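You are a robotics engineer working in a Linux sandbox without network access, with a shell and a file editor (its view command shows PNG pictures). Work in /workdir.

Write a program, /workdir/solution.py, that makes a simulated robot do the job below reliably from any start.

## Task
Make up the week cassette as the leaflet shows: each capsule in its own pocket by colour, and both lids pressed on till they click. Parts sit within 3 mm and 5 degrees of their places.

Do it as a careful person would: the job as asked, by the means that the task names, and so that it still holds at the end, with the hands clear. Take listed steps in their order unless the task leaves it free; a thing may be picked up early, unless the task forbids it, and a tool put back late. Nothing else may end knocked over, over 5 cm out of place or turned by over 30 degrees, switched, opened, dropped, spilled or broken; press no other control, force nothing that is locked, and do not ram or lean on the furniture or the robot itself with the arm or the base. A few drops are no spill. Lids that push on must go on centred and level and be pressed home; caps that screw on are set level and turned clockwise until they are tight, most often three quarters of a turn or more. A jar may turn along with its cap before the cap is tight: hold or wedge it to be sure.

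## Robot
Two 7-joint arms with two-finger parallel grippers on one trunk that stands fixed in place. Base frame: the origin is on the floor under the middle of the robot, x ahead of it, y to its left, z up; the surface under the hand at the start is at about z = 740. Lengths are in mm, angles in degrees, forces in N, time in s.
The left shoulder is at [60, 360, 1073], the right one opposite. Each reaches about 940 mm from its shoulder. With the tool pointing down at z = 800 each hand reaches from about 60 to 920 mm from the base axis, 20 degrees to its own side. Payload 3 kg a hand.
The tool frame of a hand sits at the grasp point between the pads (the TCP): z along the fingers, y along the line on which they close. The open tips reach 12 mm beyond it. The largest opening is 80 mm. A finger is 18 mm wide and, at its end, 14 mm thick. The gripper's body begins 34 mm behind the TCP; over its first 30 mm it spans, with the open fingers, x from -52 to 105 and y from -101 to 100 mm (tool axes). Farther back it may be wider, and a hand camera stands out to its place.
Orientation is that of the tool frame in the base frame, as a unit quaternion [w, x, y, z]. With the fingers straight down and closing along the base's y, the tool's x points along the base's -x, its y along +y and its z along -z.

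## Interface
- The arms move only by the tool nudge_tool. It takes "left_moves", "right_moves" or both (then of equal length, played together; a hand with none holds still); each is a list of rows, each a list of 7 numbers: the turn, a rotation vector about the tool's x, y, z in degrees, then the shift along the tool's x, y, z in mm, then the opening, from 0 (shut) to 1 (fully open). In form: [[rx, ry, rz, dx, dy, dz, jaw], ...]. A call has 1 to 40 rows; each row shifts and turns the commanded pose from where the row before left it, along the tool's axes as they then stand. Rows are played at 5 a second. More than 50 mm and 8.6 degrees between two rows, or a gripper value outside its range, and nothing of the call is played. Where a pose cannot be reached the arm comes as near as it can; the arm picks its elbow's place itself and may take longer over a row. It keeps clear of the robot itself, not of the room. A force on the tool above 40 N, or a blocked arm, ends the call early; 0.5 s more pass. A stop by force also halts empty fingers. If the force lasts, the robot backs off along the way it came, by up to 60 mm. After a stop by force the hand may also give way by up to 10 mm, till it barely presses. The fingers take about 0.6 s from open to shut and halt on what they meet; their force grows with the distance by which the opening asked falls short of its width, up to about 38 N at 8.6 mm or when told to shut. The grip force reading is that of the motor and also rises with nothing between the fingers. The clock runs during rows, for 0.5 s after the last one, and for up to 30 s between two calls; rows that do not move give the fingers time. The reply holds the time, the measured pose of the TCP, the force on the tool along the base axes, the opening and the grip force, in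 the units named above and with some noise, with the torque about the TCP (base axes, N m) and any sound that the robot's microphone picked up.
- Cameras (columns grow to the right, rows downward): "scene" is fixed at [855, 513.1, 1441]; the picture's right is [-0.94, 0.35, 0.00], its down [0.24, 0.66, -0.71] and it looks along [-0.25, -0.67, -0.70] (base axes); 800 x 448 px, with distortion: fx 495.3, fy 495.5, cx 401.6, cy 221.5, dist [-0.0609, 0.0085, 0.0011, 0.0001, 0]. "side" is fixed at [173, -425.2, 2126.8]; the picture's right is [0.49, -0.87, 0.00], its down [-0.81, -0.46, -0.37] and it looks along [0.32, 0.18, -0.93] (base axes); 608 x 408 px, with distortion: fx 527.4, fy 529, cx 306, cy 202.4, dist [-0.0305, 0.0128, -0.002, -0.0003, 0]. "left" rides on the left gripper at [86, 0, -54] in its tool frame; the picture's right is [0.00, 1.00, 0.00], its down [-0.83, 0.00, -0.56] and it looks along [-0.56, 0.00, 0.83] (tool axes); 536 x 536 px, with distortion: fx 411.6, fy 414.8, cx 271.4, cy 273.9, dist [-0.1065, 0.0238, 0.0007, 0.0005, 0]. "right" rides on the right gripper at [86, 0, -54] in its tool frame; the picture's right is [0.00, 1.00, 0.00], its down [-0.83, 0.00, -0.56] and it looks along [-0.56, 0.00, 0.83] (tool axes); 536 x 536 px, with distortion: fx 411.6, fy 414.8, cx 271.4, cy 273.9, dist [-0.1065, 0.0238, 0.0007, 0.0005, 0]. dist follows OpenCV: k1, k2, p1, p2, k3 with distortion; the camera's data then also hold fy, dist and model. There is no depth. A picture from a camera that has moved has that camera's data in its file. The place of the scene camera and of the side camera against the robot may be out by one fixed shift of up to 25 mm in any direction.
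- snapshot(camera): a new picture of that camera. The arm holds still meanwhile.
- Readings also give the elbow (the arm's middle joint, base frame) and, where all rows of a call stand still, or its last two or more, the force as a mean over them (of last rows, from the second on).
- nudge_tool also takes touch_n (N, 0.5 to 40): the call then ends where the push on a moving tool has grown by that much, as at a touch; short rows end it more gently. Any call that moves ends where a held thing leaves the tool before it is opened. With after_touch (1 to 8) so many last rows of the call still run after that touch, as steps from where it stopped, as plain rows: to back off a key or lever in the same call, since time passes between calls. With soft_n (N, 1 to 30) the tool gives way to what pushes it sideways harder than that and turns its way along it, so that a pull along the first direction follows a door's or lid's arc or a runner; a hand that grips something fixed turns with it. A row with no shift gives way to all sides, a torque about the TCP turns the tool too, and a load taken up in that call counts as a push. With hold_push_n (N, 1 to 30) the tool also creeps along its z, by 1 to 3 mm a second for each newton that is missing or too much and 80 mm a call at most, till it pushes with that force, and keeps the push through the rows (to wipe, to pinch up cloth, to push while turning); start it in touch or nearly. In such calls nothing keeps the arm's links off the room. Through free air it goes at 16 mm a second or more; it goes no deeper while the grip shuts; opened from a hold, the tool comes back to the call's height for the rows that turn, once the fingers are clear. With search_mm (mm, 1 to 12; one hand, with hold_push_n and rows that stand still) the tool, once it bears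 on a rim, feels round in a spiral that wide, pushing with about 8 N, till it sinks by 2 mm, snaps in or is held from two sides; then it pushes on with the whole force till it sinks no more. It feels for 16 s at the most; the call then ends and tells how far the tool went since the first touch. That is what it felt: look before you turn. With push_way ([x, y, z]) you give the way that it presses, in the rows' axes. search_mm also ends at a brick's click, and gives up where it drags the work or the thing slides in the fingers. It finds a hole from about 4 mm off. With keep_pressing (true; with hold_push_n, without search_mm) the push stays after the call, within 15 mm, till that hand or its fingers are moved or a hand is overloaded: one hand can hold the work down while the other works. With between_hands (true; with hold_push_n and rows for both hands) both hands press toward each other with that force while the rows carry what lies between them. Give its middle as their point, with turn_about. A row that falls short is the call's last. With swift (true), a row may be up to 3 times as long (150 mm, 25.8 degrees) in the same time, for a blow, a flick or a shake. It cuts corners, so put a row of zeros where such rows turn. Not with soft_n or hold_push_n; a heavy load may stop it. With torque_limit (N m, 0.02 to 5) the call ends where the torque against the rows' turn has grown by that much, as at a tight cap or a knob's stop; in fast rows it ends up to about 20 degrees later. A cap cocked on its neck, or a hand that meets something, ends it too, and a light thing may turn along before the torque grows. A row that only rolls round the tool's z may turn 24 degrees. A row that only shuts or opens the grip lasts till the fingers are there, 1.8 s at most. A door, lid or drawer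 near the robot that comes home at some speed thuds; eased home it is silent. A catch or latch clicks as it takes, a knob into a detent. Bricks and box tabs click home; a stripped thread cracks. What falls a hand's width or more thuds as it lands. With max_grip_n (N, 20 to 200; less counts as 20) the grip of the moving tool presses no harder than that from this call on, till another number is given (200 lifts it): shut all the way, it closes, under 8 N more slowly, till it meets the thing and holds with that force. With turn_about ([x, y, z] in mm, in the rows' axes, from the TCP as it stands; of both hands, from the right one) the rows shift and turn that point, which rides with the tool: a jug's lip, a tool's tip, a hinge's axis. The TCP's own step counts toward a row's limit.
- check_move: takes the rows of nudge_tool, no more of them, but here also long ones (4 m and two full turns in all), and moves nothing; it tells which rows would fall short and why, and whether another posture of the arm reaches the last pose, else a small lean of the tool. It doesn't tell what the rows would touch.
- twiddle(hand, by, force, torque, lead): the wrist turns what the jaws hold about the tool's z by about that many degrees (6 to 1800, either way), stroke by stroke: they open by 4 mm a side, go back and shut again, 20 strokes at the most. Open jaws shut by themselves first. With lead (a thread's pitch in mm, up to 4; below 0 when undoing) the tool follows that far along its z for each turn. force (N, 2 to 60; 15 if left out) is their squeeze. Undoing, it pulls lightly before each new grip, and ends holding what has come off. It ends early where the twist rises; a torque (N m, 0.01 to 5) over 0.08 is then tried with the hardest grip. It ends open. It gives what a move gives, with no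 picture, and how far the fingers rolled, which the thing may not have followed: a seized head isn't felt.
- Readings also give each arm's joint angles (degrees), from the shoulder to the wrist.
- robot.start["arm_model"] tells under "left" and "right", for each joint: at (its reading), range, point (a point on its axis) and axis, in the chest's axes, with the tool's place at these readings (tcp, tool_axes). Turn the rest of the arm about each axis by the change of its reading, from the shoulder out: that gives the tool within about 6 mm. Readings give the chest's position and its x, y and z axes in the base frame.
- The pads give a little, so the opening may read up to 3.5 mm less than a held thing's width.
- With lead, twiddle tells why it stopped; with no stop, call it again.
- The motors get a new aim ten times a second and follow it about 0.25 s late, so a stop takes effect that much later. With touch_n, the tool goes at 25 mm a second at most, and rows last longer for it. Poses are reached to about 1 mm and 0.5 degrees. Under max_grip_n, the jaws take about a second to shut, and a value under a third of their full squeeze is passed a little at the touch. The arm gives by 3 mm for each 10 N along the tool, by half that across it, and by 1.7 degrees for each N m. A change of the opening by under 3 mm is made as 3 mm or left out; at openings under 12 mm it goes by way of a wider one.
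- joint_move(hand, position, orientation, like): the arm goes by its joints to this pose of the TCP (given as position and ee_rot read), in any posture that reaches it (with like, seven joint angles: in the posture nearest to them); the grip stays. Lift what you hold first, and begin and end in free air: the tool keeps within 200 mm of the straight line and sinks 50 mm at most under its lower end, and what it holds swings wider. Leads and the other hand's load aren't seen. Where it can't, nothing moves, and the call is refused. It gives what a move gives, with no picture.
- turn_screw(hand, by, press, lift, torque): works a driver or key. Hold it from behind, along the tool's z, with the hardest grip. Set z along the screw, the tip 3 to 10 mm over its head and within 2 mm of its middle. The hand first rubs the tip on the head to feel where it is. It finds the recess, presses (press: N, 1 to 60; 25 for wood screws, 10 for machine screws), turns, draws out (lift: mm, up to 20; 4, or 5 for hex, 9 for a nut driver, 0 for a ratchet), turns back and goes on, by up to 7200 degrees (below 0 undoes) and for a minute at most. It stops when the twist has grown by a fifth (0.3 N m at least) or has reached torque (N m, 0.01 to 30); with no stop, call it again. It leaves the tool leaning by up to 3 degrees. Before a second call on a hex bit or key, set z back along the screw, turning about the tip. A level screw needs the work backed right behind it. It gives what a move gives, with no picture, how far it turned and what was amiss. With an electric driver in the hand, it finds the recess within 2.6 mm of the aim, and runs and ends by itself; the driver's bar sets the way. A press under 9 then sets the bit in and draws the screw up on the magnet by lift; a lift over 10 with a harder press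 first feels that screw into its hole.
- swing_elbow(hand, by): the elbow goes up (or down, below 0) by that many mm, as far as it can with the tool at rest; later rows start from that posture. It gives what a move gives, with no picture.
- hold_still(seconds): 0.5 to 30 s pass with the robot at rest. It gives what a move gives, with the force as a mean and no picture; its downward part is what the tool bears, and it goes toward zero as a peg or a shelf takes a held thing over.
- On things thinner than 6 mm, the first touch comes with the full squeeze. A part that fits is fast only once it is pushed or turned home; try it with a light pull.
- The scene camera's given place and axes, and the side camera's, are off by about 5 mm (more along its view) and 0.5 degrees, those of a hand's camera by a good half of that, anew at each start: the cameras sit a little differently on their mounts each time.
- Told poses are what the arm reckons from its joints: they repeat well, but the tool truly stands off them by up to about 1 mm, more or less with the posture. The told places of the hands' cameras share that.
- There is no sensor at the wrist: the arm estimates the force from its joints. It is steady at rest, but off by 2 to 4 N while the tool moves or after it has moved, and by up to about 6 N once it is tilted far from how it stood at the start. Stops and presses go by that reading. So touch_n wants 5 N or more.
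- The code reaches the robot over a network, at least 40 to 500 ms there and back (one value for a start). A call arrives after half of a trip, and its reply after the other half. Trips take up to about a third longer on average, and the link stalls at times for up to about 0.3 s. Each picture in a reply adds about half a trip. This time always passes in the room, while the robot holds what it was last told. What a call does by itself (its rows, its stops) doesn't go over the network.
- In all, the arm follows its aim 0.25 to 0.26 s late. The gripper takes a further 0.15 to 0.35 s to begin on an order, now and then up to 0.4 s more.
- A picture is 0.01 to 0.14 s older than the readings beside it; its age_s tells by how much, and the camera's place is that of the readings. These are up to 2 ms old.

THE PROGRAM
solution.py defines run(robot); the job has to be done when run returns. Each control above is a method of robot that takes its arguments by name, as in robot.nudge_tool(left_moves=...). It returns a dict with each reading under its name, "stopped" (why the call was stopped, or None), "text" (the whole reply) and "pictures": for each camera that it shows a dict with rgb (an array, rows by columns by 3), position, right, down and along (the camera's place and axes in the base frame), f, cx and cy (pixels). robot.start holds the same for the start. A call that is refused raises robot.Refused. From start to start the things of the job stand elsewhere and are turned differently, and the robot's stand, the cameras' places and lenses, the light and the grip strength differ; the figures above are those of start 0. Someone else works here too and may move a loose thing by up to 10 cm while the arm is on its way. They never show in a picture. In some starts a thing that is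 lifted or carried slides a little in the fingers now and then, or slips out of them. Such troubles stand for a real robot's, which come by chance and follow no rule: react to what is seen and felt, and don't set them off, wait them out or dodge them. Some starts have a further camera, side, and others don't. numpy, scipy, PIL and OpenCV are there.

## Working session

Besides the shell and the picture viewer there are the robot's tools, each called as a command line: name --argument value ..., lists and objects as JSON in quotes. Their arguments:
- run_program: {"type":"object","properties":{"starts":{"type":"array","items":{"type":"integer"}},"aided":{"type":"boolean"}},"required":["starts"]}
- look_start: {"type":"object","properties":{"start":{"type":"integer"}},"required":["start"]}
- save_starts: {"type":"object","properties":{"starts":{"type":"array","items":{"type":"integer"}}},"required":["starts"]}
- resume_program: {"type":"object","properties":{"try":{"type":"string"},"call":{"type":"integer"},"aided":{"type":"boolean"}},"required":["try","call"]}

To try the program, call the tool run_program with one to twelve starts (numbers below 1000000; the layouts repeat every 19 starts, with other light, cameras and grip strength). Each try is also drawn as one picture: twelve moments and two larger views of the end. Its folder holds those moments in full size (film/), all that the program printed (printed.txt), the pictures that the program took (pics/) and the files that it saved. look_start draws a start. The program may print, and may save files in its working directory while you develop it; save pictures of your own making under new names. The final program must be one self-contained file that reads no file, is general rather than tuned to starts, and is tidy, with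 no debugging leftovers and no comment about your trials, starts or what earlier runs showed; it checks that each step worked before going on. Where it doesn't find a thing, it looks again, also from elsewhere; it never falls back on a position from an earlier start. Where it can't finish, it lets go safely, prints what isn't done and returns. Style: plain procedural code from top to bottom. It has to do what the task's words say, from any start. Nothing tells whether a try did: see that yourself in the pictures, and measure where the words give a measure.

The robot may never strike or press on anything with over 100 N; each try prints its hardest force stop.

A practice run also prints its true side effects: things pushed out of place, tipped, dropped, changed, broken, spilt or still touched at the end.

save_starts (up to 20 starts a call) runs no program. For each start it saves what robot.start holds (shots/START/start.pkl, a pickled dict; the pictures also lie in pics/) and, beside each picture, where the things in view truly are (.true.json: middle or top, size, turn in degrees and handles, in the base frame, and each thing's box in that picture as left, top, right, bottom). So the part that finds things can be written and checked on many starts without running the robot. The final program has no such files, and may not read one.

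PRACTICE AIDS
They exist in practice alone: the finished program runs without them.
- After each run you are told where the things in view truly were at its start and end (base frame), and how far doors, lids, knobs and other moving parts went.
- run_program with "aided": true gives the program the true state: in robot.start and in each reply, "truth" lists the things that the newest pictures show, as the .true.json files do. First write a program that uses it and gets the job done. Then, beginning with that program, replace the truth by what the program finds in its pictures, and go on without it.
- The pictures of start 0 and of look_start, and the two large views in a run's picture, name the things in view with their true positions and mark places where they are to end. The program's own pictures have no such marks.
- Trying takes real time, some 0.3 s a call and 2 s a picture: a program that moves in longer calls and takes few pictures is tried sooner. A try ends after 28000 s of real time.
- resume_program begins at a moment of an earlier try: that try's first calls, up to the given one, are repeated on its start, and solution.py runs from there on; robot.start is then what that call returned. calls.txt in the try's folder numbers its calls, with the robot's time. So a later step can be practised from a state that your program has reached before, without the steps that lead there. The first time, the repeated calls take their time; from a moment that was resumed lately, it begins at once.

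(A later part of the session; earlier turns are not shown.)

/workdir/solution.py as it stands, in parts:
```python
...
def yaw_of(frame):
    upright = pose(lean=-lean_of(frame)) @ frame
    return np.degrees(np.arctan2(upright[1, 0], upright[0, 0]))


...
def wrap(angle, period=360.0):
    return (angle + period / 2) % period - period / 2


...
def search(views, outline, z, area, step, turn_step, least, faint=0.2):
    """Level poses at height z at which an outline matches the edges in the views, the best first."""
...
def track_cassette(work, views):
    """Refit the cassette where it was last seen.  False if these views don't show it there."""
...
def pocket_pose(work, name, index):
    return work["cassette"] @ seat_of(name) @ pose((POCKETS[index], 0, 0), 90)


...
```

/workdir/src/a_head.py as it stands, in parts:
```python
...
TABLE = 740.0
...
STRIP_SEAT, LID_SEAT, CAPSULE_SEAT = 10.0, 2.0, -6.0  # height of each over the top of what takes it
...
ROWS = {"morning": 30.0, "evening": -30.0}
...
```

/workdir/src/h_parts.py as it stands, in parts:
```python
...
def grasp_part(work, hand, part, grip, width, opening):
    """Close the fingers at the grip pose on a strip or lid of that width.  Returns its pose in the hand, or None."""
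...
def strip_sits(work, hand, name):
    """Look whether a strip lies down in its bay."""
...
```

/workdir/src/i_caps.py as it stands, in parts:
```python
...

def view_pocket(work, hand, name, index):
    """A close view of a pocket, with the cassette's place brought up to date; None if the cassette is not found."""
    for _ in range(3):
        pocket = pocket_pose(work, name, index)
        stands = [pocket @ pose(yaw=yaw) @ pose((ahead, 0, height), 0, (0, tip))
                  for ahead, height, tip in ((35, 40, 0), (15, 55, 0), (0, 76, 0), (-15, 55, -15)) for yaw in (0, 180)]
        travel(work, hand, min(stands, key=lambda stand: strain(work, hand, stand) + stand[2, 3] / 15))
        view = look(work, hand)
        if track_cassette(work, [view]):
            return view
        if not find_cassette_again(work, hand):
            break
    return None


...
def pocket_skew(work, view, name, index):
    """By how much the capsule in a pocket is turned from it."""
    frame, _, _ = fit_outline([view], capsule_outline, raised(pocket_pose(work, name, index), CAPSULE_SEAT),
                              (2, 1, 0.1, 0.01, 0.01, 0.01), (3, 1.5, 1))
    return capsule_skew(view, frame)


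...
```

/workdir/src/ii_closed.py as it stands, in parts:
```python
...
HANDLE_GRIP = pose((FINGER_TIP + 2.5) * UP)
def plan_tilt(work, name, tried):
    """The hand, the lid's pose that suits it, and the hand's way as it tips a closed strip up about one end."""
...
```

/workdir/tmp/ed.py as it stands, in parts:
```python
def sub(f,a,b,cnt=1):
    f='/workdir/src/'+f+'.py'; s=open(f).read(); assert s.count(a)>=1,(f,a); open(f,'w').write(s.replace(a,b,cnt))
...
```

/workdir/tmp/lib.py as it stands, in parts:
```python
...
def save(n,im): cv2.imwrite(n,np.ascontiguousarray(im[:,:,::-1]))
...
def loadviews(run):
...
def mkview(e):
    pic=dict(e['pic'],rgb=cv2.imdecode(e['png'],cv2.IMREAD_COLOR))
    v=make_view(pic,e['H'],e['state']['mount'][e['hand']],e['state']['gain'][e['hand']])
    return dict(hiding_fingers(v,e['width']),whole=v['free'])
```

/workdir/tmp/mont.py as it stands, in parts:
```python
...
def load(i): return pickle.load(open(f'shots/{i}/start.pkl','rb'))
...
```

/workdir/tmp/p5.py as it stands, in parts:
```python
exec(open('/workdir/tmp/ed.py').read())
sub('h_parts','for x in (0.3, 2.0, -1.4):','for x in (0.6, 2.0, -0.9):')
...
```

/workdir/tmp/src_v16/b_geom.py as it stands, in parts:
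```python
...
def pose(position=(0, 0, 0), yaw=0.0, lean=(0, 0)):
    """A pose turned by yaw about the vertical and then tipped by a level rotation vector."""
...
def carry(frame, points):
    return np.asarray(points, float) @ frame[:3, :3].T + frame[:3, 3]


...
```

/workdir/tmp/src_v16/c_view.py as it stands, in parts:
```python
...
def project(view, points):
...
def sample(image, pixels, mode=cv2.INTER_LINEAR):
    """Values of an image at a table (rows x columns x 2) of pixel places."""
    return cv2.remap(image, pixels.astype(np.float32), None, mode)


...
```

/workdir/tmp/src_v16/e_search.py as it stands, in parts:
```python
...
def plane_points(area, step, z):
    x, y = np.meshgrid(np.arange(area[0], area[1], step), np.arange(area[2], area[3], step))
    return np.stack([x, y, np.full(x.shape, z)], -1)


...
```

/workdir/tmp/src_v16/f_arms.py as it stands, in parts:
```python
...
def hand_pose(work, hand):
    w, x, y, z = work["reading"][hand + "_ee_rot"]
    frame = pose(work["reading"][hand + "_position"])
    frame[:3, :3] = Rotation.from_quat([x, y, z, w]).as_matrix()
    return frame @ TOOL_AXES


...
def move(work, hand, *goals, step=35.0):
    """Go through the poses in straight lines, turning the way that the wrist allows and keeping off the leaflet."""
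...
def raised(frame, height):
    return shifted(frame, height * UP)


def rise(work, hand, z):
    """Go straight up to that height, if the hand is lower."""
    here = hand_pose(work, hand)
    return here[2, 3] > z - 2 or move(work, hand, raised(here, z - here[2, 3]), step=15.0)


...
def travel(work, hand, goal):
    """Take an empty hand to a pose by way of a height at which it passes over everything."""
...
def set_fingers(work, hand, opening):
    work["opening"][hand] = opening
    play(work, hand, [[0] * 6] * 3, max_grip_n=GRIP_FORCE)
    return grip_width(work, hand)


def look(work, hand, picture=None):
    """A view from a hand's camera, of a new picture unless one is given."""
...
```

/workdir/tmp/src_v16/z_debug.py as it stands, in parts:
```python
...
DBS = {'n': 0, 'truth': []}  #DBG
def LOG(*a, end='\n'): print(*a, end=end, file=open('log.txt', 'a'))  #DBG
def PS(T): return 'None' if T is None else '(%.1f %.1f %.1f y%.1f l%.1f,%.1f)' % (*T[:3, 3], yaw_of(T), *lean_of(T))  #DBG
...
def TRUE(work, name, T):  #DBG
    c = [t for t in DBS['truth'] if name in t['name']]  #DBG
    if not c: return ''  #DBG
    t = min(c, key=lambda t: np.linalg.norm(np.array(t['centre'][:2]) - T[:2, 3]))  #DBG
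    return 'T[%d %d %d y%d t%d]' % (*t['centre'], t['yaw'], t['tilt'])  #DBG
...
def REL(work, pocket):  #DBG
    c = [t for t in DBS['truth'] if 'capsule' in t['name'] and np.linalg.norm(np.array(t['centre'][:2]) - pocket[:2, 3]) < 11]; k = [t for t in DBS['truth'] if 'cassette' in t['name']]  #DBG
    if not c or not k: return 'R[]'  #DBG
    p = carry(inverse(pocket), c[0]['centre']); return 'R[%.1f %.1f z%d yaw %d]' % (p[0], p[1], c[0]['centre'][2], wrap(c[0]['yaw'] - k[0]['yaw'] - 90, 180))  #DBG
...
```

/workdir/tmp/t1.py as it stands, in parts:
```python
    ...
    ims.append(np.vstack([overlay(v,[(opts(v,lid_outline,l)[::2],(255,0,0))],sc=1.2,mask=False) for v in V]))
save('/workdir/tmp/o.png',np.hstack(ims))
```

run_program --starts '[177,178,179,180,181,182,183,184,185,186]' --aided true

```text
start 177: the program ran to its end; ended at 932 s after 544 calls; force stops 0; side effects: none; picture: runs/071_start177/film.png
truly, at the start (base frame, mm): week cassette middle [665.0, -183.0, 747.0], turned -152.0 degrees; morning strip middle [463.0, -428.0, 749.0], turned -100.0 degrees; moringa capsule middle [547.0, 136.0, 745.0], turned 38.0 degrees; beetroot capsule middle [752.0, 111.0, 749.0], turned -24.0 degrees; moringa capsule middle [503.0, -53.0, 745.0], turned -100.0 degrees; beetroot capsule middle [727.0, 28.0, 749.0], turned 102.0 degrees; moringa capsule middle [545.0, -53.0, 745.0], turned -40.0 degrees; calcium capsule middle [795.0, 108.0, 749.0], turned 137.0 degrees; calcium capsule middle [805.0, 50.0, 749.0], turned 7.0 degrees; evening strip middle [674.0, -458.0, 753.0], turned -103.0 degrees; black seed capsule middle [685.0, 150.0, 749.0], turned -7.0 degrees; calcium capsule middle [786.0, 172.0, 749.0], turned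 -125.0 degrees; black seed capsule middle [685.0, 100.0, 749.0], turned -7.0 degrees; beetroot capsule middle [745.0, 150.0, 749.0], turned -7.0 degrees; black seed capsule middle [685.0, 50.0, 749.0], turned -7.0 degrees; moringa capsule middle [606.0, 146.0, 749.0], turned -168.0 degrees
truly, at the end (base frame, mm): week cassette middle [665.0, -184.0, 747.0], turned -152.0 degrees; morning strip middle [683.0, -209.0, 755.0], turned -152.0 degrees; moringa capsule middle [699.0, -201.0, 758.0], turned 118.0 degrees; beetroot capsule middle [679.0, -211.0, 758.0], turned -62.0 degrees; moringa capsule middle [737.0, -181.0, 758.0], turned -62.0 degrees; beetroot capsule middle [717.0, -191.0, 758.0], turned 118.0 degrees; moringa capsule middle [659.0, -222.0, 758.0], turned -62.0 degrees; calcium capsule middle [620.0, -241.0, 758.0], turned 118.0 degrees; calcium capsule middle [688.0, -136.0, 758.0], turned -62.0 degrees; evening strip middle [654.0, -156.0, 755.0], turned -152.0 degrees; black seed capsule middle [669.0, -149.0, 758.0], turned -62.0 degrees; calcium capsule middle [640.0, -231.0, 758.0], turned -62.0 degrees; black seed capsule middle [630.0, -169.0, 758.0], turned -62.0 degrees; beetroot capsule middle [649.0, -158.0, 758.0], turned -62.0 degrees; black seed capsule middle [591.0, -188.0, 758.0], turned -62.0 degrees; moringa capsule middle [610.0, -177.0, 758.0], turned 118.0 degrees
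The cassette is made up and both lids have clicked.

start 178: the program ran to its end; ended at 1063 s after 624 calls; force stops 0; side effects: none; picture: runs/071_start178/film.png
truly, at the start (base frame, mm): week cassette middle [676.0, -114.0, 747.0], turned 159.0 degrees; morning strip middle [450.0, -265.0, 749.0], turned 119.0 degrees; moringa capsule middle [603.0, 214.0, 749.0], turned 102.0 degrees; beetroot capsule middle [698.0, 224.0, 749.0], turned 11.0 degrees; moringa capsule middle [556.0, 179.0, 749.0], turned 114.0 degrees; beetroot capsule middle [715.0, 187.0, 749.0], turned 45.0 degrees; moringa capsule middle [606.0, 74.0, 749.0], turned 88.0 degrees; calcium capsule middle [757.0, 228.0, 749.0], turned -3.0 degrees; calcium capsule middle [785.0, 194.0, 749.0], turned -155.0 degrees; evening strip middle [649.0, -376.0, 753.0], turned -90.0 degrees; black seed capsule middle [643.0, 253.0, 749.0], turned 154.0 degrees; calcium capsule middle [754.0, 278.0, 749.0], turned 4.0 degrees; black seed capsule middle [638.0, 220.0, 749.0], turned -3.0 degrees; beetroot capsule middle [690.0, 311.0, 749.0], turned -166.0 degrees; black seed capsule middle [658.0, 152.0, 749.0], turned -41.0 degrees; moringa capsule middle [452.0, 305.0, 745.0], turned 158.0 degrees
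truly, at the end (base frame, mm): week cassette middle [675.0, -114.0, 747.0], turned 159.0 degrees; morning strip middle [668.0, -143.0, 755.0], turned 159.0 degrees; moringa capsule middle [644.0, -133.0, 758.0], turned 69.0 degrees; beetroot capsule middle [706.0, -158.0, 758.0], turned -111.0 degrees; moringa capsule middle [643.0, -72.0, 758.0], turned 69.0 degrees; beetroot capsule middle [664.0, -142.0, 758.0], turned 69.0 degrees; moringa capsule middle [725.0, -166.0, 758.0], turned 69.0 degrees; calcium capsule middle [622.0, -126.0, 758.0], turned -111.0 degrees; calcium capsule middle [726.0, -102.0, 758.0], turned 69.0 degrees; evening strip middle [689.0, -88.0, 755.0], turned 159.0 degrees; black seed capsule middle [665.0, -81.0, 758.0], turned 69.0 degrees; calcium capsule middle [602.0, -118.0, 758.0], turned -111.0 degrees; black seed capsule middle [624.0, -63.0, 758.0], turned -111.0 degrees; beetroot capsule middle [685.0, -86.0, 758.0], turned 69.0 degrees; black seed capsule middle [706.0, -94.0, 758.0], turned -111.0 degrees; moringa capsule middle [686.0, -151.0, 758.0], turned 69.0 degrees
The cassette is made up and both lids have clicked.

start 179: the program ran to its end; ended at 1205 s after 624 calls; force stops 0; side effects: none; picture: runs/071_start179/film.png
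truly, at the start (base frame, mm): week cassette middle [601.0, -214.0, 747.0], turned 176.0 degrees; morning strip middle [550.0, -454.0, 753.0], turned -98.0 degrees; moringa capsule middle [559.0, 145.0, 749.0], turned 125.0 degrees; beetroot capsule middle [695.0, 150.0, 749.0], turned 7.0 degrees; moringa capsule middle [465.0, 20.0, 745.0], turned -69.0 degrees; beetroot capsule middle [695.0, 100.0, 749.0], turned 7.0 degrees; moringa capsule middle [508.0, -10.0, 745.0], turned 85.0 degrees; calcium capsule middle [721.0, 125.0, 749.0], turned 178.0 degrees; calcium capsule middle [755.0, 100.0, 749.0], turned 7.0 degrees; evening strip middle [618.0, -463.0, 753.0], turned -98.0 degrees; black seed capsule middle [625.0, 243.0, 749.0], turned 147.0 degrees; calcium capsule middle [779.0, 244.0, 750.0], turned -73.0 degrees; black seed capsule middle [623.0, 175.0, 749.0], turned -130.0 degrees; beetroot capsule middle [695.0, 200.0, 749.0], turned -7.0 degrees; black seed capsule middle [635.0, 100.0, 749.0], turned -7.0 degrees; moringa capsule middle [552.0, 244.0, 750.0], turned 73.0 degrees
truly, at the end (base frame, mm): week cassette middle [602.0, -214.0, 747.0], turned 177.0 degrees; morning strip middle [604.0, -244.0, 755.0], turned 176.0 degrees; moringa capsule middle [622.0, -246.0, 758.0], turned 86.0 degrees; beetroot capsule middle [605.0, -184.0, 758.0], turned -93.0 degrees; moringa capsule middle [666.0, -247.0, 758.0], turned -94.0 degrees; beetroot capsule middle [644.0, -245.0, 758.0], turned 86.0 degrees; moringa capsule middle [580.0, -242.0, 758.0], turned 86.0 degrees; calcium capsule middle [556.0, -242.0, 758.0], turned 86.0 degrees; calcium capsule middle [533.0, -240.0, 758.0], turned -94.0 degrees; evening strip middle [608.0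, -184.0, 755.0], turned 177.0 degrees; black seed capsule middle [537.0, -180.0, 758.0], turned 87.0 degrees; calcium capsule middle [647.0, -188.0, 758.0], turned -93.0 degrees; black seed capsule middle [582.0, -182.0, 758.0], turned -93.0 degrees; beetroot capsule middle [600.0, -242.0, 758.0], turned -94.0 degrees; black seed capsule middle [627.0, -186.0, 758.0], turned 87.0 degrees; moringa capsule middle [559.0, -181.0, 758.0], turned 87.0 degrees
The cassette is made up and both lids have clicked.

start 180: the program ran to its end; ended at 1061 s after 598 calls; force stops 0; side effects: none; picture: runs/071_start180/film.png
truly, at the start (base frame, mm): week cassette middle [616.0, -265.0, 747.0], turned -92.0 degrees; morning strip middle [594.0, -558.0, 753.0], turned -92.0 degrees; moringa capsule middle [484.0, 97.0, 745.0], turned -78.0 degrees; beetroot capsule middle [695.0, 100.0, 749.0], turned 7.0 degrees; moringa capsule middle [558.0, 34.0, 749.0], turned 146.0 degrees; beetroot capsule middle [701.0, 63.0, 749.0], turned 164.0 degrees; moringa capsule middle [567.0, -44.0, 749.0], turned 172.0 degrees; calcium capsule middle [776.0, 122.0, 749.0], turned -160.0 degrees; calcium capsule middle [757.0, 28.0, 749.0], turned 121.0 degrees; evening strip middle [650.0, -569.0, 753.0], turned -89.0 degrees; black seed capsule middle [627.0, 217.0, 745.0], turned -2.0 degrees; calcium capsule middle [753.0, 193.0, 749.0], turned 37.0 degrees; black seed capsule middle [670.0, 156.0, 749.0], turned 143.0 degrees; beetroot capsule middle [699.0, 199.0, 749.0], turned 166.0 degrees; black seed capsule middle [612.0, 41.0, 749.0], turned -168.0 degrees; moringa capsule middle [437.0, 127.0, 745.0], turned 151.0 degrees
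truly, at the end (base frame, mm): week cassette middle [617.0, -267.0, 747.0], turned -91.0 degrees; morning strip middle [647.0, -263.0, 755.0], turned -91.0 degrees; moringa capsule middle [647.0, -202.0, 758.0], turned 179.0 degrees; beetroot capsule middle [649.0, -268.0, 758.0], turned -1.0 degrees; moringa capsule middle [648.0, -290.0, 758.0], turned -1.0 degrees; beetroot capsule middle [648.0, -223.0, 758.0], turned -1.0 degrees; moringa capsule middle [585.0, -311.0, 758.0], turned 179.0 degrees; calcium capsule middle [645.0, -333.0, 758.0], turned -1.0 degrees; calcium capsule middle [646.0, -312.0, 758.0], turned 179.0 degrees; evening strip middle [588.0, -262.0, 755.0], turned -91.0 degrees; black seed capsule middle [587.0, -333.0, 758.0], turned 179.0 degrees; calcium capsule middle [587.0, -223.0, 758.0], turned -1.0 degrees; black seed capsule middle [586.0, -289.0, 758.0], turned -1.0 degrees; beetroot capsule middle [589.0, -266.0, 758.0], turned -1.0 degrees; black seed capsule middle [588.0, -201.0, 758.0], turned 179.0 degrees; moringa capsule middle [649.0, -246.0, 758.0], turned -1.0 degrees
The cassette is made up and both lids have clicked.

start 181: the program ran to its end; ended at 892 s after 502 calls; force stops 0; side effects: none; picture: runs/071_start181/film.png
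truly, at the start (base frame, mm): week cassette middle [608.0, -145.0, 747.0], turned 179.0 degrees; morning strip middle [574.0, -487.0, 753.0], turned -84.0 degrees; moringa capsule middle [582.0, 179.0, 749.0], turned -1.0 degrees; beetroot capsule middle [702.0, 177.0, 749.0], turned 6.0 degrees; moringa capsule middle [563.0, 146.0, 749.0], turned 148.0 degrees; beetroot capsule middle [699.0, 117.0, 749.0], turned -119.0 degrees; moringa capsule middle [580.0, 35.0, 750.0], turned 111.0 degrees; calcium capsule middle [744.0, 183.0, 749.0], turned -138.0 degrees; calcium capsule middle [771.0, 115.0, 749.0], turned 95.0 degrees; evening strip middle [639.0, -455.0, 753.0], turned -86.0 degrees; black seed capsule middle [661.0, 244.0, 749.0], turned -34.0 degrees; calcium capsule middle [738.0, 270.0, 749.0], turned -67.0 degrees; black seed capsule middle [642.0, 178.0, 749.0], turned -8.0 degrees; beetroot capsule middle [703.0, 227.0, 749.0], turned -8.0 degrees; black seed capsule middle [633.0, 144.0, 749.0], turned 33.0 degrees; moringa capsule middle [460.0, 216.0, 745.0], turned 173.0 degrees
truly, at the end (base frame, mm): week cassette middle [610.0, -145.0, 747.0], turned 179.0 degrees; morning strip middle [613.0, -175.0, 755.0], turned 179.0 degrees; moringa capsule middle [587.0, -175.0, 758.0], turned -91.0 degrees; beetroot capsule middle [610.0, -114.0, 758.0], turned -91.0 degrees; moringa capsule middle [675.0, -176.0, 758.0], turned 89.0 degrees; beetroot capsule middle [609.0, -176.0, 758.0], turned -91.0 degrees; moringa capsule middle [566.0, -113.0, 758.0], turned 89.0 degrees; calcium capsule middle [565.0, -176.0, 758.0], turned -91.0 degrees; calcium capsule middle [654.0, -114.0, 758.0], turned 89.0 degrees; evening strip middle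 [615.0, -115.0, 755.0], turned 179.0 degrees; black seed capsule middle [632.0, -116.0, 758.0], turned -91.0 degrees; calcium capsule middle [543.0, -174.0, 758.0], turned -91.0 degrees; black seed capsule middle [544.0, -114.0, 758.0], turned -91.0 degrees; beetroot capsule middle [653.0, -177.0, 758.0], turned -91.0 degrees; black seed capsule middle [588.0, -114.0, 758.0], turned 89.0 degrees; moringa capsule middle [631.0, -176.0, 758.0], turned 89.0 degrees
The cassette is made up and both lids have clicked.

start 182: the program ran to its end; ended at 1075 s after 651 calls; force stops 0; side effects: none; picture: runs/071_start182/film.png
truly, at the start (base frame, mm): week cassette middle [694.0, -201.0, 747.0], turned -102.0 degrees; morning strip middle [624.0, -483.0, 753.0], turned -91.0 degrees; moringa capsule middle [620.0, 97.0, 749.0], turned 85.0 degrees; beetroot capsule middle [764.0, 80.0, 749.0], turned -145.0 degrees; moringa capsule middle [567.0, 34.0, 745.0], turned 100.0 degrees; beetroot capsule middle [751.0, 40.0, 749.0], turned 8.0 degrees; moringa capsule middle [651.0, 7.0, 749.0], turned -99.0 degrees; calcium capsule middle [801.0, 103.0, 749.0], turned -124.0 degrees; calcium capsule middle [810.0, 57.0, 749.0], turned 70.0 degrees; evening strip middle [681.0, -463.0, 753.0], turned -92.0 degrees; black seed capsule middle [690.0, 139.0, 749.0], turned -6.0 degrees; calcium capsule middle [810.0, 141.0, 749.0], turned 1.0 degrees; black seed capsule middle [671.0, 88.0, 749.0], turned 6.0 degrees; beetroot capsule middle [743.0, 184.0, 749.0], turned -54.0 degrees; black seed capsule middle [710.0, 30.0, 749.0], turned 5.0 degrees; moringa capsule middle [600.0, 168.0, 749.0], turned -131.0 degrees
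truly, at the end (base frame, mm): week cassette middle [695.0, -202.0, 747.0], turned -102.0 degrees; morning strip middle [726.0, -205.0, 755.0], turned -102.0 degrees; moringa capsule middle [738.0, -145.0, 758.0], turned -12.0 degrees; beetroot capsule middle [724.0, -210.0, 758.0], turned 168.0 degrees; moringa capsule middle [657.0, -239.0, 758.0], turned -12.0 degrees; beetroot capsule middle [736.0, -165.0, 758.0], turned -12.0 degrees; moringa capsule middle [730.0, -187.0, 758.0], turned 168.0 degrees; calcium capsule middle [710.0, -272.0, 758.0], turned 168.0 degrees; calcium capsule middle [674.0, -152.0, 758.0], turned -12.0 degrees; evening strip middle [667.0, -191.0, 755.0], turned -102.0 degrees; black seed capsule middle [653.0, -261.0, 758.0], turned -12.0 degrees; calcium capsule middle [716.0, -252.0, 758.0], turned 168.0 degrees; black seed capsule middle [660.0, -217.0, 758.0], turned -12.0 degrees; beetroot capsule middle [665.0, -196.0, 758.0], turned 168.0 degrees; black seed capsule middle [669.0, -174.0, 758.0], turned -12.0 degrees; moringa capsule middle [720.0, -229.0, 758.0], turned 168.0 degrees
The cassette is made up and both lids have clicked.

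start 183: the program ran to its end; ended at 1010 s after 571 calls; force stops 0; side effects: none; picture: runs/071_start183/film.png
truly, at the start (base frame, mm): week cassette middle [621.0, -258.0, 747.0], turned 14.0 degrees; morning strip middle [568.0, -590.0, 753.0], turned -85.0 degrees; moringa capsule middle [589.0, 35.0, 749.0], turned -91.0 degrees; beetroot capsule middle [695.0, 50.0, 749.0], turned 7.0 degrees; moringa capsule middle [430.0, -50.0, 745.0], turned 39.0 degrees; beetroot capsule middle [701.0, -29.0, 749.0], turned 100.0 degrees; moringa capsule middle [481.0, -76.0, 745.0], turned -134.0 degrees; calcium capsule middle [766.0, 65.0, 749.0], turned 129.0 degrees; calcium capsule middle [766.0, -27.0, 749.0], turned 167.0 degrees; evening strip middle [636.0, -584.0, 753.0], turned -85.0 degrees; black seed capsule middle [668.0, 140.0, 749.0], turned -55.0 degrees; calcium capsule middle [725.0, 141.0, 749.0], turned -105.0 degrees; black seed capsule middle [617.0, 48.0, 749.0], turned 92.0 degrees; beetroot capsule middle [695.0, 100.0, 749.0], turned -7.0 degrees; black seed capsule middle [641.0, 12.0, 749.0], turned -167.0 degrees; moringa capsule middle [552.0, 95.0, 749.0], turned -38.0 degrees
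truly, at the end (base frame, mm): week cassette middle [622.0, -256.0, 747.0], turned 14.0 degrees; morning strip middle [611.0, -228.0, 755.0], turned 13.0 degrees; moringa capsule middle [638.0, -222.0, 758.0], turned -77.0 degrees; beetroot capsule middle [616.0, -226.0, 758.0], turned 103.0 degrees; moringa capsule middle [595.0, -233.0, 758.0], turned 103.0 degrees; beetroot capsule middle [574.0, -238.0, 758.0], turned 103.0 degrees; moringa capsule middle [551.0, -244.0, 758.0], turned -77.0 degrees; calcium capsule middle [680.0, -214.0, 758.0], turned 103.0 degrees; calcium capsule middle [659.0, -219.0, 758.0], turned -77.0 degrees; evening strip middle [625.0, -287.0, 755.0], turned 14.0 degrees; black seed capsule middle [694.0, -268.0, 758.0], turned -76.0 degrees; calcium capsule middle [586.0, -297.0, 758.0], turned -76.0 degrees; black seed capsule middle [566.0, -300.0, 758.0], turned 104.0 degrees; beetroot capsule middle [630.0, -287.0, 758.0], turned 104.0 degrees; black seed capsule middle [652.0, -281.0, 758.0], turned -76.0 degrees; moringa capsule middle [672.0, -274.0, 758.0], turned -76.0 degrees
The cassette is made up and both lids have clicked.

start 184: the program ran to its end; ended at 919 s after 560 calls; force stops 0; side effects: none; picture: runs/071_start184/film.png
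truly, at the start (base frame, mm): week cassette middle [608.0, -149.0, 747.0], turned -30.0 degrees; morning strip middle [548.0, -434.0, 753.0], turned -95.0 degrees; moringa capsule middle [472.0, 144.0, 745.0], turned -20.0 degrees; beetroot capsule middle [695.0, 150.0, 749.0], turned 7.0 degrees; moringa capsule middle [575.0, 100.0, 749.0], turned 0.0 degrees; beetroot capsule middle [715.0, 69.0, 749.0], turned -138.0 degrees; moringa capsule middle [579.0, 8.0, 749.0], turned 164.0 degrees; calcium capsule middle [755.0, 150.0, 749.0], turned -7.0 degrees; calcium capsule middle [766.0, 29.0, 749.0], turned -90.0 degrees; evening strip middle [616.0, -440.0, 753.0], turned -95.0 degrees; black seed capsule middle [611.0, 234.0, 749.0], turned 34.0 degrees; calcium capsule middle [755.0, 200.0, 749.0], turned 0.0 degrees; black seed capsule middle [635.0, 150.0, 749.0], turned -7.0 degrees; beetroot capsule middle [669.0, 185.0, 749.0], turned -28.0 degrees; black seed capsule middle [614.0, 112.0, 749.0], turned -175.0 degrees; moringa capsule middle [506.0, 214.0, 745.0], turned 125.0 degrees
truly, at the end (base frame, mm): week cassette middle [609.0, -147.0, 747.0], turned -30.0 degrees; morning strip middle [621.0, -120.0, 755.0], turned -30.0 degrees; moringa capsule middle [566.0, -88.0, 758.0], turned -121.0 degrees; beetroot capsule middle [593.0, -173.0, 758.0], turned -120.0 degrees; moringa capsule middle [604.0, -111.0, 758.0], turned -120.0 degrees; beetroot capsule middle [623.0, -122.0, 758.0], turned -120.0 degrees; moringa capsule middle [631.0, -195.0, 758.0], turned 60.0 degrees; calcium capsule middle [661.0, -145.0, 758.0], turned -120.0 degrees; calcium capsule middle [555.0, -150.0, 758.0], turned -120.0 degrees; evening strip middle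 [590.0, -171.0, 755.0], turned -30.0 degrees; black seed capsule middle [650.0, -207.0, 758.0], turned 60.0 degrees; calcium capsule middle [680.0, -156.0, 758.0], turned -120.0 degrees; black seed capsule middle [536.0, -139.0, 758.0], turned -120.0 degrees; beetroot capsule middle [586.0, -100.0, 758.0], turned -120.0 degrees; black seed capsule middle [576.0, -162.0, 758.0], turned 60.0 degrees; moringa capsule middle [642.0, -133.0, 758.0], turned 60.0 degrees
The cassette is made up and both lids have clicked.

start 185: the program ran to its end; ended at 1324 s after 679 calls; force stops 0; side effects: none; picture: runs/071_start185/film.png
truly, at the start (base frame, mm): week cassette middle [753.0, -87.0, 747.0], turned 148.0 degrees; morning strip middle [457.0, -398.0, 749.0], turned -69.0 degrees; moringa capsule middle [531.0, 186.0, 745.0], turned -78.0 degrees; beetroot capsule middle [745.0, 200.0, 749.0], turned 7.0 degrees; moringa capsule middle [494.0, 78.0, 745.0], turned -130.0 degrees; beetroot capsule middle [783.0, 116.0, 749.0], turned -143.0 degrees; moringa capsule middle [625.0, 100.0, 749.0], turned 0.0 degrees; calcium capsule middle [825.0, 214.0, 749.0], turned 91.0 degrees; calcium capsule middle [805.0, 150.0, 749.0], turned 7.0 degrees; evening strip middle [689.0, -384.0, 753.0], turned -93.0 degrees; black seed capsule middle [690.0, 230.0, 749.0], turned -6.0 degrees; calcium capsule middle [805.0, 250.0, 749.0], turned 0.0 degrees; black seed capsule middle [685.0, 200.0, 749.0], turned -7.0 degrees; beetroot capsule middle [763.0, 289.0, 749.0], turned -23.0 degrees; black seed capsule middle [665.0, 167.0, 749.0], turned 98.0 degrees; moringa capsule middle [536.0, 252.0, 745.0], turned -117.0 degrees
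truly, at the end (base frame, mm): week cassette middle [754.0, -86.0, 747.0], turned 148.0 degrees; morning strip middle [741.0, -113.0, 755.0], turned 148.0 degrees; moringa capsule middle [795.0, -145.0, 758.0], turned -122.0 degrees; beetroot capsule middle [774.0, -134.0, 758.0], turned -122.0 degrees; moringa capsule middle [755.0, -123.0, 758.0], turned -122.0 degrees; beetroot capsule middle [737.0, -111.0, 758.0], turned 58.0 degrees; moringa capsule middle [720.0, -99.0, 758.0], turned 58.0 degrees; calcium capsule middle [806.0, -85.0, 758.0], turned 58.0 degrees; calcium capsule middle [682.0, -77.0, 758.0], turned -122.0 degrees; evening strip middle [773.0, -64.0, 755.0], turned 148.0 degrees; black seed capsule middle [714.0, -25.0, 758.0], turned -122.0 degrees; calcium capsule middle [700.0, -89.0, 758.0], turned -122.0 degrees; black seed capsule middle [750.0, -49.0, 758.0], turned 58.0 degrees; beetroot capsule middle [770.0, -60.0, 758.0], turned -122.0 degrees; black seed capsule middle [825.0, -96.0, 758.0], turned 58.0 degrees; moringa capsule middle [732.0, -36.0, 758.0], turned -122.0 degrees
The cassette is made up and both lids have clicked.

start 186: the program ran to its end; ended at 1063 s after 629 calls; force stops 0; side effects: none; picture: runs/071_start186/film.png
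truly, at the start (base frame, mm): week cassette middle [695.0, -74.0, 747.0], turned -34.0 degrees; morning strip middle [598.0, -330.0, 753.0], turned -97.0 degrees; moringa capsule middle [607.0, 222.0, 749.0], turned -126.0 degrees; beetroot capsule middle [760.0, 219.0, 749.0], turned 6.0 degrees; moringa capsule middle [604.0, 137.0, 749.0], turned -30.0 degrees; beetroot capsule middle [759.0, 169.0, 749.0], turned 6.0 degrees; moringa capsule middle [551.0, 101.0, 745.0], turned 127.0 degrees; calcium capsule middle [820.0, 218.0, 749.0], turned -8.0 degrees; calcium capsule middle [811.0, 141.0, 749.0], turned -100.0 degrees; evening strip middle [666.0, -339.0, 753.0], turned -97.0 degrees; black seed capsule middle [701.0, 270.0, 749.0], turned -8.0 degrees; calcium capsule middle [831.0, 257.0, 749.0], turned 36.0 degrees; black seed capsule middle [700.0, 220.0, 749.0], turned -8.0 degrees; beetroot capsule middle [754.0, 246.0, 749.0], turned -168.0 degrees; black seed capsule middle [699.0, 170.0, 749.0], turned -8.0 degrees; moringa capsule middle [553.0, 235.0, 745.0], turned -63.0 degrees
truly, at the end (base frame, mm): week cassette middle [695.0, -73.0, 747.0], turned -34.0 degrees; morning strip middle [707.0, -45.0, 755.0], turned -34.0 degrees; moringa capsule middle [712.0, -123.0, 758.0], turned 56.0 degrees; beetroot capsule middle [710.0, -47.0, 758.0], turned -124.0 degrees; moringa capsule middle [728.0, -61.0, 758.0], turned -124.0 degrees; beetroot capsule middle [674.0, -22.0, 758.0], turned -124.0 degrees; moringa capsule middle [657.0, -11.0, 758.0], turned 56.0 degrees; calcium capsule middle [747.0, -72.0, 758.0], turned -124.0 degrees; calcium capsule middle [641.0, -72.0, 758.0], turned -124.0 degrees; evening strip middle [674.0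, -95.0, 755.0], turned -34.0 degrees; black seed capsule middle [621.0, -62.0, 758.0], turned -124.0 degrees; calcium capsule middle [765.0, -84.0, 758.0], turned -124.0 degrees; black seed capsule middle [659.0, -85.0, 758.0], turned -124.0 degrees; beetroot capsule middle [677.0, -98.0, 758.0], turned 56.0 degrees; black seed capsule middle [695.0, -109.0, 758.0], turned -124.0 degrees; moringa capsule middle [692.0, -34.0, 758.0], turned -124.0 degrees
The cassette is made up and both lids have clicked.
```

```bash
cd /workdir && cp tmp/final_v16.py solution.py; for n in $(seq 177 186); do echo "== $n"; grep -ao "tilted.*\|TILT.*\|^down.*\|tilt costs.*" runs/071_start$n/log.txt | grep -v "tilt costs" | cut -c1-110 | sed 's/tilted \([0-9]*\) .* l\(.*\)) /tilted \1 l\2 /' | tr -s ' ' | tr '\n' ';' | cut -c1-330; echo;  grep -ao "sits.*" runs/071_start$n/log.txt | tail -2 | tr '\n' ';'; echo; done
cat > tmp/lv.py <<'EOF'
exec(open('/workdir/tmp/lib.py').read())
import re
D=[]
for n in range(177,187):
    V=loadviews('071_start%d'%n)
    for l in open('/workdir/runs/071_start%d/log.txt'%n):
        m=re.search(r'LIDVIEW (\d+) (\d) (\w+) (\d)',l)
        if not m: continue
        k,stage,name,index=int(m[1]),int(m[2]),m[3],int(m[4]); e=V[k]; v=mkview(e); w=dict(e['state'])
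        assert track_cassette(w,[v])
        c=[t for t in e['truth'] if 'cassette' in t['name']][0]
        tr={}
        for i in range(7):
            p=pocket_pose(w,name,i); t=[t for t in e['truth'] if 'capsule' in t['name'] and np.linalg.norm(np.array(t['centre'][:2])-p[:2,3])<9]
            if t: tr[i]=wrap(t[0]['yaw']-yaw_of(p),180)
        D.append(dict(n=n,k=k,stage=stage,name=name,index=index,view=v,cassette=w['cassette'],true=tr,plan=w['plan']))
pickle.dump(D,open('/workdir/tmp/lv.pkl','wb')); print(len(D))
EOF
python3 tmp/lv.py
```

```text
== 177
tilted 9 l14.6,-28.6 [ -9. 34. 20. 131. -1. -14. -21.];down (0.7 -0.1 0.4 y-0.0 l-0.0,-0.1) 11.5;TILT morning True;tilted 9 l14.6,-28.5 [ 4. 32. 13. 134. -1. -16. -13.];down (-0.1 0.2 -0.1 y0.2 l-0.1,-0.1) 11.5;TILT evening True;

sits (-0.1 0.9 0.4 y-0.4 l0.0,-0.0) 0.99;sits (0.3 0.1 0.2 y-0.2 l0.0,0.0) 0.96;
== 178
tilted 9 l-11.0,-30.2 [ 70. 44. -43. 124. 16. 3. 45.];down (0.2 -0.1 0.9 y-0.0 l-0.3,-0.1) 11.3;TILT morning True;tilted 9 l-11.1,-30.1 [ 43. 46. -10. 99. -28. 4. 44.];down (0.6 -0.1 -0.1 y-0.2 l0.1,-0.1) 11.3;TILT evening True;

sits (0.0 0.1 0.5 y-0.1 l-0.0,0.3) 0.92;sits (-0.1 0.3 0.4 y0.5 l0.0,0.1) 0.86;
== 179
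tilted 9 l-2.1,-31.9 [ 52. 31. -38. 146. -14. -22. 41.];down (0.2 -0.7 0.2 y-0.0 l0.2,0.4) 11.3;TILT morning True;tilted 9 l-1.6,-32.0 [ 64. 36. -47. 140. -30. -18. 64.];down (0.6 -0.2 0.9 y-0.1 l0.1,-0.5) 11.3;TILT evening True;

sits (-0.0 0.1 0.4 y-0.2 l-0.0,0.1) 0.93;sits (-0.2 0.4 0.3 y-0.1 l-0.0,0.0) 0.9;
== 180
tilted 9 l32.2,-0.9 [ -44. 43. 46. 119. 6. 32. -100.];down (-0.4 -0.5 -0.3 y0.1 l-0.2,0.5) 11.3;TILT morning True;tilted 9 l31.9,-0.6 [ -52. 38. 50. 131. 8. 26. -103.];down (0.0 -0.3 -0.1 y-0.0 l-0.0,0.3) 11.3;TILT evening True;

sits (-0.4 -0.4 0.4 y-0.2 l-0.0,-0.1) 0.89;sits (-0.0 0.5 0.5 y-0.2 l0.0,-0.2) 0.87;
== 181
tilted 9 l-0.6,-32.0 [ 48. 31. -21. 140. 23. -18. 10.];down (0.6 0.0 0.3 y0.0 l0.0,-0.1) 11.4;TILT morning True;tilted 9 l-0.4,-32.0 [ 62. 35. -30. 136. 18. -12. 23.];down (0.6 0.2 1.2 y0.0 l-0.0,0.1) 11.4;TILT evening True;

sits (0.1 0.6 0.1 y0.1 l0.0,0.1) 0.91;sits (-0.1 -0.1 0.0 y0.2 l0.0,-0.0) 0.91;
== 182
tilted 9 l31.2,-6.3 [-26. 46. 35. 106. 14. 29. -91.];TILT NOT DOWN;down (-1.2 -1.1 -0.7 y-0.1 l-0.2,0.1) 11.5;TILT morning True;tilted 9 l31.4,-6.5 [-32. 41. 41. 119. 16. 21. -92.];down (0.6 -0.3 0.7 y0.0 l-0.2,0.6) 11.5;TILT evening True;

sits (0.2 0.0 0.1 y0.0 l-0.0,0.1) 0.88;sits (-0.3 0.1 0.9 y0.3 l0.0,-0.1) 0.87;
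== 183
tilted 9 l-7.5,31.3 [ 3. 48. 13. 84. -9. 82. 5.];down (0.5 -0.2 -0.2 y-0.1 l0.0,0.1) 11.2;TILT morning True;tilted 9 l-6.9,31.2 [ 1. 48. 10. 83. -9. 82. -0.];down (0.4 0.0 1.0 y0.2 l-0.2,0.3) 11.2;TILT evening True;

sits (0.2 -0.6 0.4 y-0.4 l-0.0,0.2) 0.96;sits (0.1 0.2 0.3 y-0.5 l0.0,0.2) 0.88;
== 184
tilted 9 l-15.9,-27.9 [ 50. 43. -11. 108. -18. -2. 32.];down (-0.1 -0.3 0.5 y-0.3 l-0.2,0.4) 11.4;TILT morning True;tilted 9 l-16.0,-27.6 [ 56. 44. -13. 105. -22. 1. 40.];down (-0.3 -0.4 -0.1 y-0.2 l-0.1,0.3) 11.4;TILT evening True;

sits (-0.1 -0.0 0.3 y0.0 l-0.0,-0.2) 0.95;sits (-0.1 0.1 0.3 y0.0 l-0.0,-0.1) 0.88;
== 185
tilted 9 l-16.8,-27.5 [ 44. 44. -23. 101. -32. 24. -90.];TILT NOT DOWN;down (0.0 0.1 -1.1 y0.0 l0.3,-0.5) 11.3;TILT morning True;tilted 9 l-17.3,-27.0 [ 41. 51. -16. 86. -30. 33. -92.];down (-0.6 0.1 0.5 y0.2 l-0.2,-0.2) 11.3;TILT evening True;

sits (0.5 0.3 0.8 y0.1 l-0.0,0.2) 0.88;sits (-0.2 1.2 0.9 y0.1 l-0.0,0.3) 0.81;
== 186
tilted 9 l-17.6,-26.7 [ 28. 46. 3. 102. -11. 0. 7.];down (0.2 -0.2 0.5 y-0.2 l-0.1,0.3) 11.2;TILT morning True;tilted 9 l-17.6,-26.6 [ 36. 46. -1. 102. -14. 1. 16.];down (-0.4 -0.4 0.7 y-0.2 l-0.0,-0.3) 11.2;TILT evening True;

sits (-0.0 -0.2 0.2 y0.0 l-0.0,-0.1) 0.87;sits (-0.0 0.3 0.5 y-0.1 l-0.0,0.0) 0.86;
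198
```

```bash
cd /workdir && cat > tmp/lv2.py <<'EOF'
exec(open('/workdir/tmp/lib.py').read())
from multiprocessing import Pool
D=pickle.load(open('/workdir/tmp/lv.pkl','rb'))
if len(sys.argv)>1: exec(open(sys.argv[1]).read())
def f(j):
    d=D[j]; w=dict(cassette=d['cassette']); out=[]
    for i,t in d['true'].items():
        if abs(i-d['index'])<=1: out.append((j,i,i-d['index'],t,pocket_skew(w,d['view'],d['name'],i),d['plan'][d['name']][i]))
    return out
R=sum(Pool().map(f,range(len(D))),[])
pickle.dump(R,open('/workdir/tmp/lvR.pkl','wb'))
for off in (0,1):
  for col in ('green','red','white','black','THU'):
    r=[x for x in R if abs(x[2])==off and (x[1]==3 if col=='THU' else x[5]==col and x[1]!=3)]
    t=np.array([x[3] for x in r]); e=np.array([x[4] for x in r]); big=np.abs(t)>4.5; small=np.abs(t)<2.5
    print(off,col,len(r),'rms %.1f max %.1f'%(np.sqrt(np.mean((e-t)**2)),np.abs(e-t).max()),'| askew',big.sum(),'true %.1f read %.1f min %.1f'%(np.abs(t[big]).mean(),(e*np.sign(t))[big].mean(),(e*np.sign(t))[big].min()) if big.any() else '','| straight',small.sum(),'max read %.1f'%np.abs(e[small]).max(), 'n>=4:',(np.abs(e[small])>=4).sum())
EOF
python3 tmp/lv2.py; nproc
python3 - <<'EOF'
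exec(open('/workdir/tmp/lib.py').read())
D=pickle.load(open('/workdir/tmp/lv.pkl','rb'))
rows=[]
for n in (177,178,180,182,185,186):
    row=[]
    for d in D:
        if d['n']==n and d['stage']==0:
            p=pocket_pose(dict(cassette=d['cassette']),d['name'],d['index']); P=carry(raised(p,CAPSULE_SEAT),plane_points((-18,18,-11,11),.25,0))
            im=sample(d['view']['rgb'],project(d['view'],P),cv2.INTER_CUBIC); im=np.ascontiguousarray((255*(im.clip(0)/260.)**.8).clip(0,255).astype(np.uint8))
            cv2.putText(im,'%.0f'%d['true'].get(d['index'],99),(2,14),0,.5,(255,255,0),1); row.append(im)
    while len(row)<14: row.append(row[0]*0)
    rows.append(np.hstack(row))
save('/workdir/tmp/o.png',np.vstack(rows))
EOF
```

```text
0 green 49 rms 0.8 max 2.5 | askew 4 true 6.0 read 5.6 min 4.0 | straight 38 max read 2.0 n>=4: 0
0 red 20 rms 0.7 max 1.5 | askew 1 true 6.9 read 8.0 min 8.0 | straight 17 max read 2.0 n>=4: 0
0 white 49 rms 0.7 max 1.9 | askew 3 true 6.5 read 6.2 min 5.0 | straight 42 max read 3.5 n>=4: 0
0 black 30 rms 0.8 max 2.8 | askew 3 true 5.4 read 4.5 min 3.5 | straight 20 max read 2.5 n>=4: 0
0 THU 40 rms 6.9 max 15.4 | askew 2 true 5.3 read 10.2 min 5.5 | straight 36 max read 15.0 n>=4: 9
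1 green 119 rms 1.5 max 11.0 | askew 8 true 5.7 read 4.4 min -3.0 | straight 102 max read 11.5 n>=4: 1
1 red 20 rms 1.2 max 4.0 | askew 2 true 6.9 read 5.2 min 3.0 | straight 15 max read 2.0 n>=4: 0
1 white 59 rms 1.2 max 6.9 | askew 3 true 6.4 read 6.3 min 5.0 | straight 49 max read 6.5 n>=4: 1
1 black 90 rms 2.8 max 17.1 | askew 4 true 5.7 read 4.9 min 4.5 | straight 75 max read 15.0 n>=4: 3
1 THU 40 rms 7.3 max 15.7 | askew 4 true 5.4 read 8.4 min 5.0 | straight 32 max read 15.0 n>=4: 10
2
```

View /workdir/tmp/o.png

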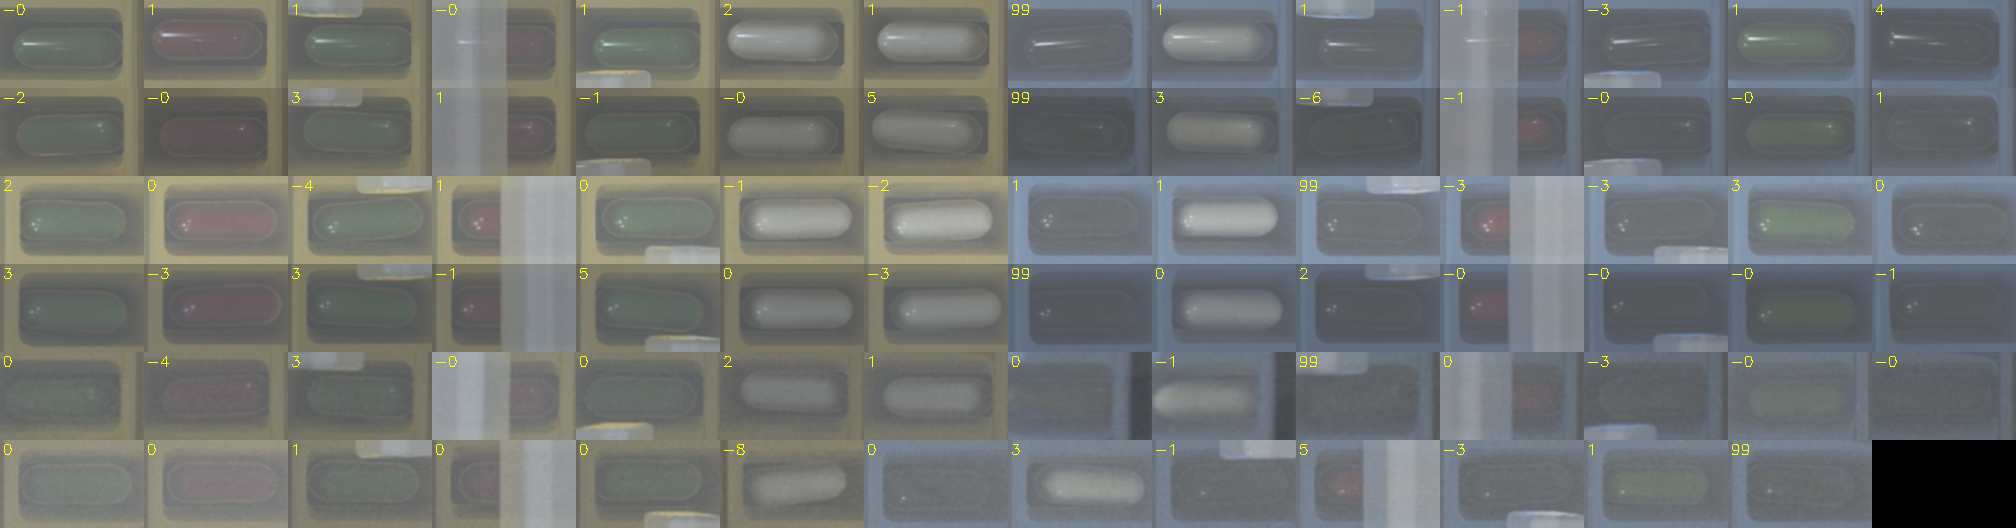

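```bash
cd /workdir; python3 - <<'EOF'
import pickle
D=pickle.load(open('tmp/lv.pkl','rb')); R=pickle.load(open('tmp/lvR.pkl','rb'))
print([(round(x[3],1),x[4]) for x in R if x[2]==0 and x[1]!=3 and abs(x[3])>3.4])
for n in range(177,187): print(n,[(d['k'],round(d['true'].get(3,99))) for d in D if d['n']==n and d['stage']==0 and d['index']==3], end='; ')
EOF
echo; grep -n "^def fit_strip" -B22 -A8 src/e_search.py | cut -d- -f2- | grep -v DBG | tail -42
python3 - <<'EOF'
exec(open('/workdir/tmp/ed.py').read())
sub('i_caps','''def view_pocket(work, hand, name, index):
    """A close view of a pocket, with the cassette's place brought up to date; None if the cassette is not found."""
    for _ in range(3):
        pocket = pocket_pose(work, name, index)''','''def view_pocket(work, hand, name, index, turn=0):
    """A close view of a pocket, with the cassette's place brought up to date; None if the cassette is not found."""
    for _ in range(3):
        pocket = pocket_pose(work, name, index) @ pose(yaw=turn)''')
EOF
cat > tmp/drv_thu.py <<'EOF'
def drive(work, hand):
    work['opening'][hand] = 80
    for name in ROWS:
        v = view_pocket(work, hand, name, 3, 90); LOG('THUVIEW', DBS['n'], name, REL(work, pocket_pose(work, name, 3)))
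        here = hand_pose(work, hand)
        for d in ((-20, 0, 10), (0, 0, 20)):
            move(work, hand, here @ pose(d)); look(work, hand); LOG('THUVIEW', DBS['n'], name)
    for name, k in zip(ROWS, SLIPAT):
        hand, lid, way = plan_tilt(work, name, [])
        work["opening"][hand] = 24
        travel(work, hand, raised(lid @ HANDLE_GRIP, 22)); grasp_part(work, hand, lid, HANDLE_GRIP, 12, 24)
        move(work, hand, *way[:k]); set_fingers(work, hand, 24); rise(work, hand, TABLE + 140)
        ok = strip_sits(work, hand, name); LOG('SLIPPED', k, ok, TRUE(work, name + ' strip', lid), PS(lid))
SLIPAT = (9, 5)
EOF
```

```text
[(np.float64(3.7), np.float64(3.0)), (np.float64(4.6), np.float64(5.0)), (np.float64(-6.4), np.float64(-6.0)), (np.float64(7.2), np.float64(6.5)), (np.float64(-4.5), np.float64(-5.5)), (np.float64(3.4), np.float64(3.5)), (np.float64(7.0), np.float64(6.5)), (np.float64(6.9), np.float64(8.0)), (np.float64(6.8), np.float64(6.5)), (np.float64(-5.2), np.float64(-4.0)), (np.float64(5.4), np.float64(5.5)), (np.float64(4.8), np.float64(4.0)), (np.float64(-4.7), np.float64(-3.5)), (np.float64(-3.8), np.float64(-3.5)), (np.float64(-7.6), np.float64(-7.0)), (np.float64(3.5), np.float64(3.5))]
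177 [(99, 0), (106, -1)]; 178 [(118, 1), (125, -1)]; 179 [(119, -1), (126, -1)]; 180 [(107, 1), (114, -3)]; 181 [(97, 0), (104, 1)]; 182 [(118, -1), (125, 0)]; 183 [(105, 0), (112, 0)]; 184 [(101, 5), (108, 3)]; 185 [(123, 0), (130, 0)]; 186 [(114, 0), (132, 5)]; 


def fit_resting(views, outline, guess, half, height):
    """Fit a strip or lid that looks like a level guess, be it flat or leaning on something.  Returns merit and pose."""
    views = [view for view in views if is_free(view, project(view, carry(guess, grid((-40, 0, 40), 0, 0)))).any()]
    best = (0.0, guess)
    for lean in [(roll, tip) for roll in (0, 12, -12, 24, -24) for tip in (0, 5, -5) if views]:
        sight = min((view["camera"][:3, 3] - guess[:3, 3] for view in views), key=np.linalg.norm)
        tipped = guess @ pose(lean=lean)
        for lift in np.array(FLOORS) + sunk(tipped, half, height):
            if abs(lift) < 9 and best[0] < 0.85:
                start = shifted(tipped, sight * lift / sight[2])
                frame, share, _ = fit_outline(views, outline, start, (3, 3, 2, 4, 2, 3), (4, 2, 1.2, 1))
                merit = share - 0.03 * max(0, sunk(frame, half, height) - 1) - np.linalg.norm(lean_of(frame)) / 400
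                best = max(best, (merit, frame), key=merit_of)
    return best


def merit_of(fit):
    return fit[0]


159:def fit_strip(views, guess):
    return fit_resting(views, strip_outline, guess, STRIP, STRIP_HEIGHT)


def find_strip(views, area, name):
    """The pose of a loose strip that stands on its base, on the table or on something; None if it is not seen."""
    best = (0.55, None)
    for floor in (2, 9, 16, 23):
        guesses = search(views, strip_outline, TABLE + floor + STRIP_HEIGHT, area, 1.5, 3, 0.35)[:20]
```

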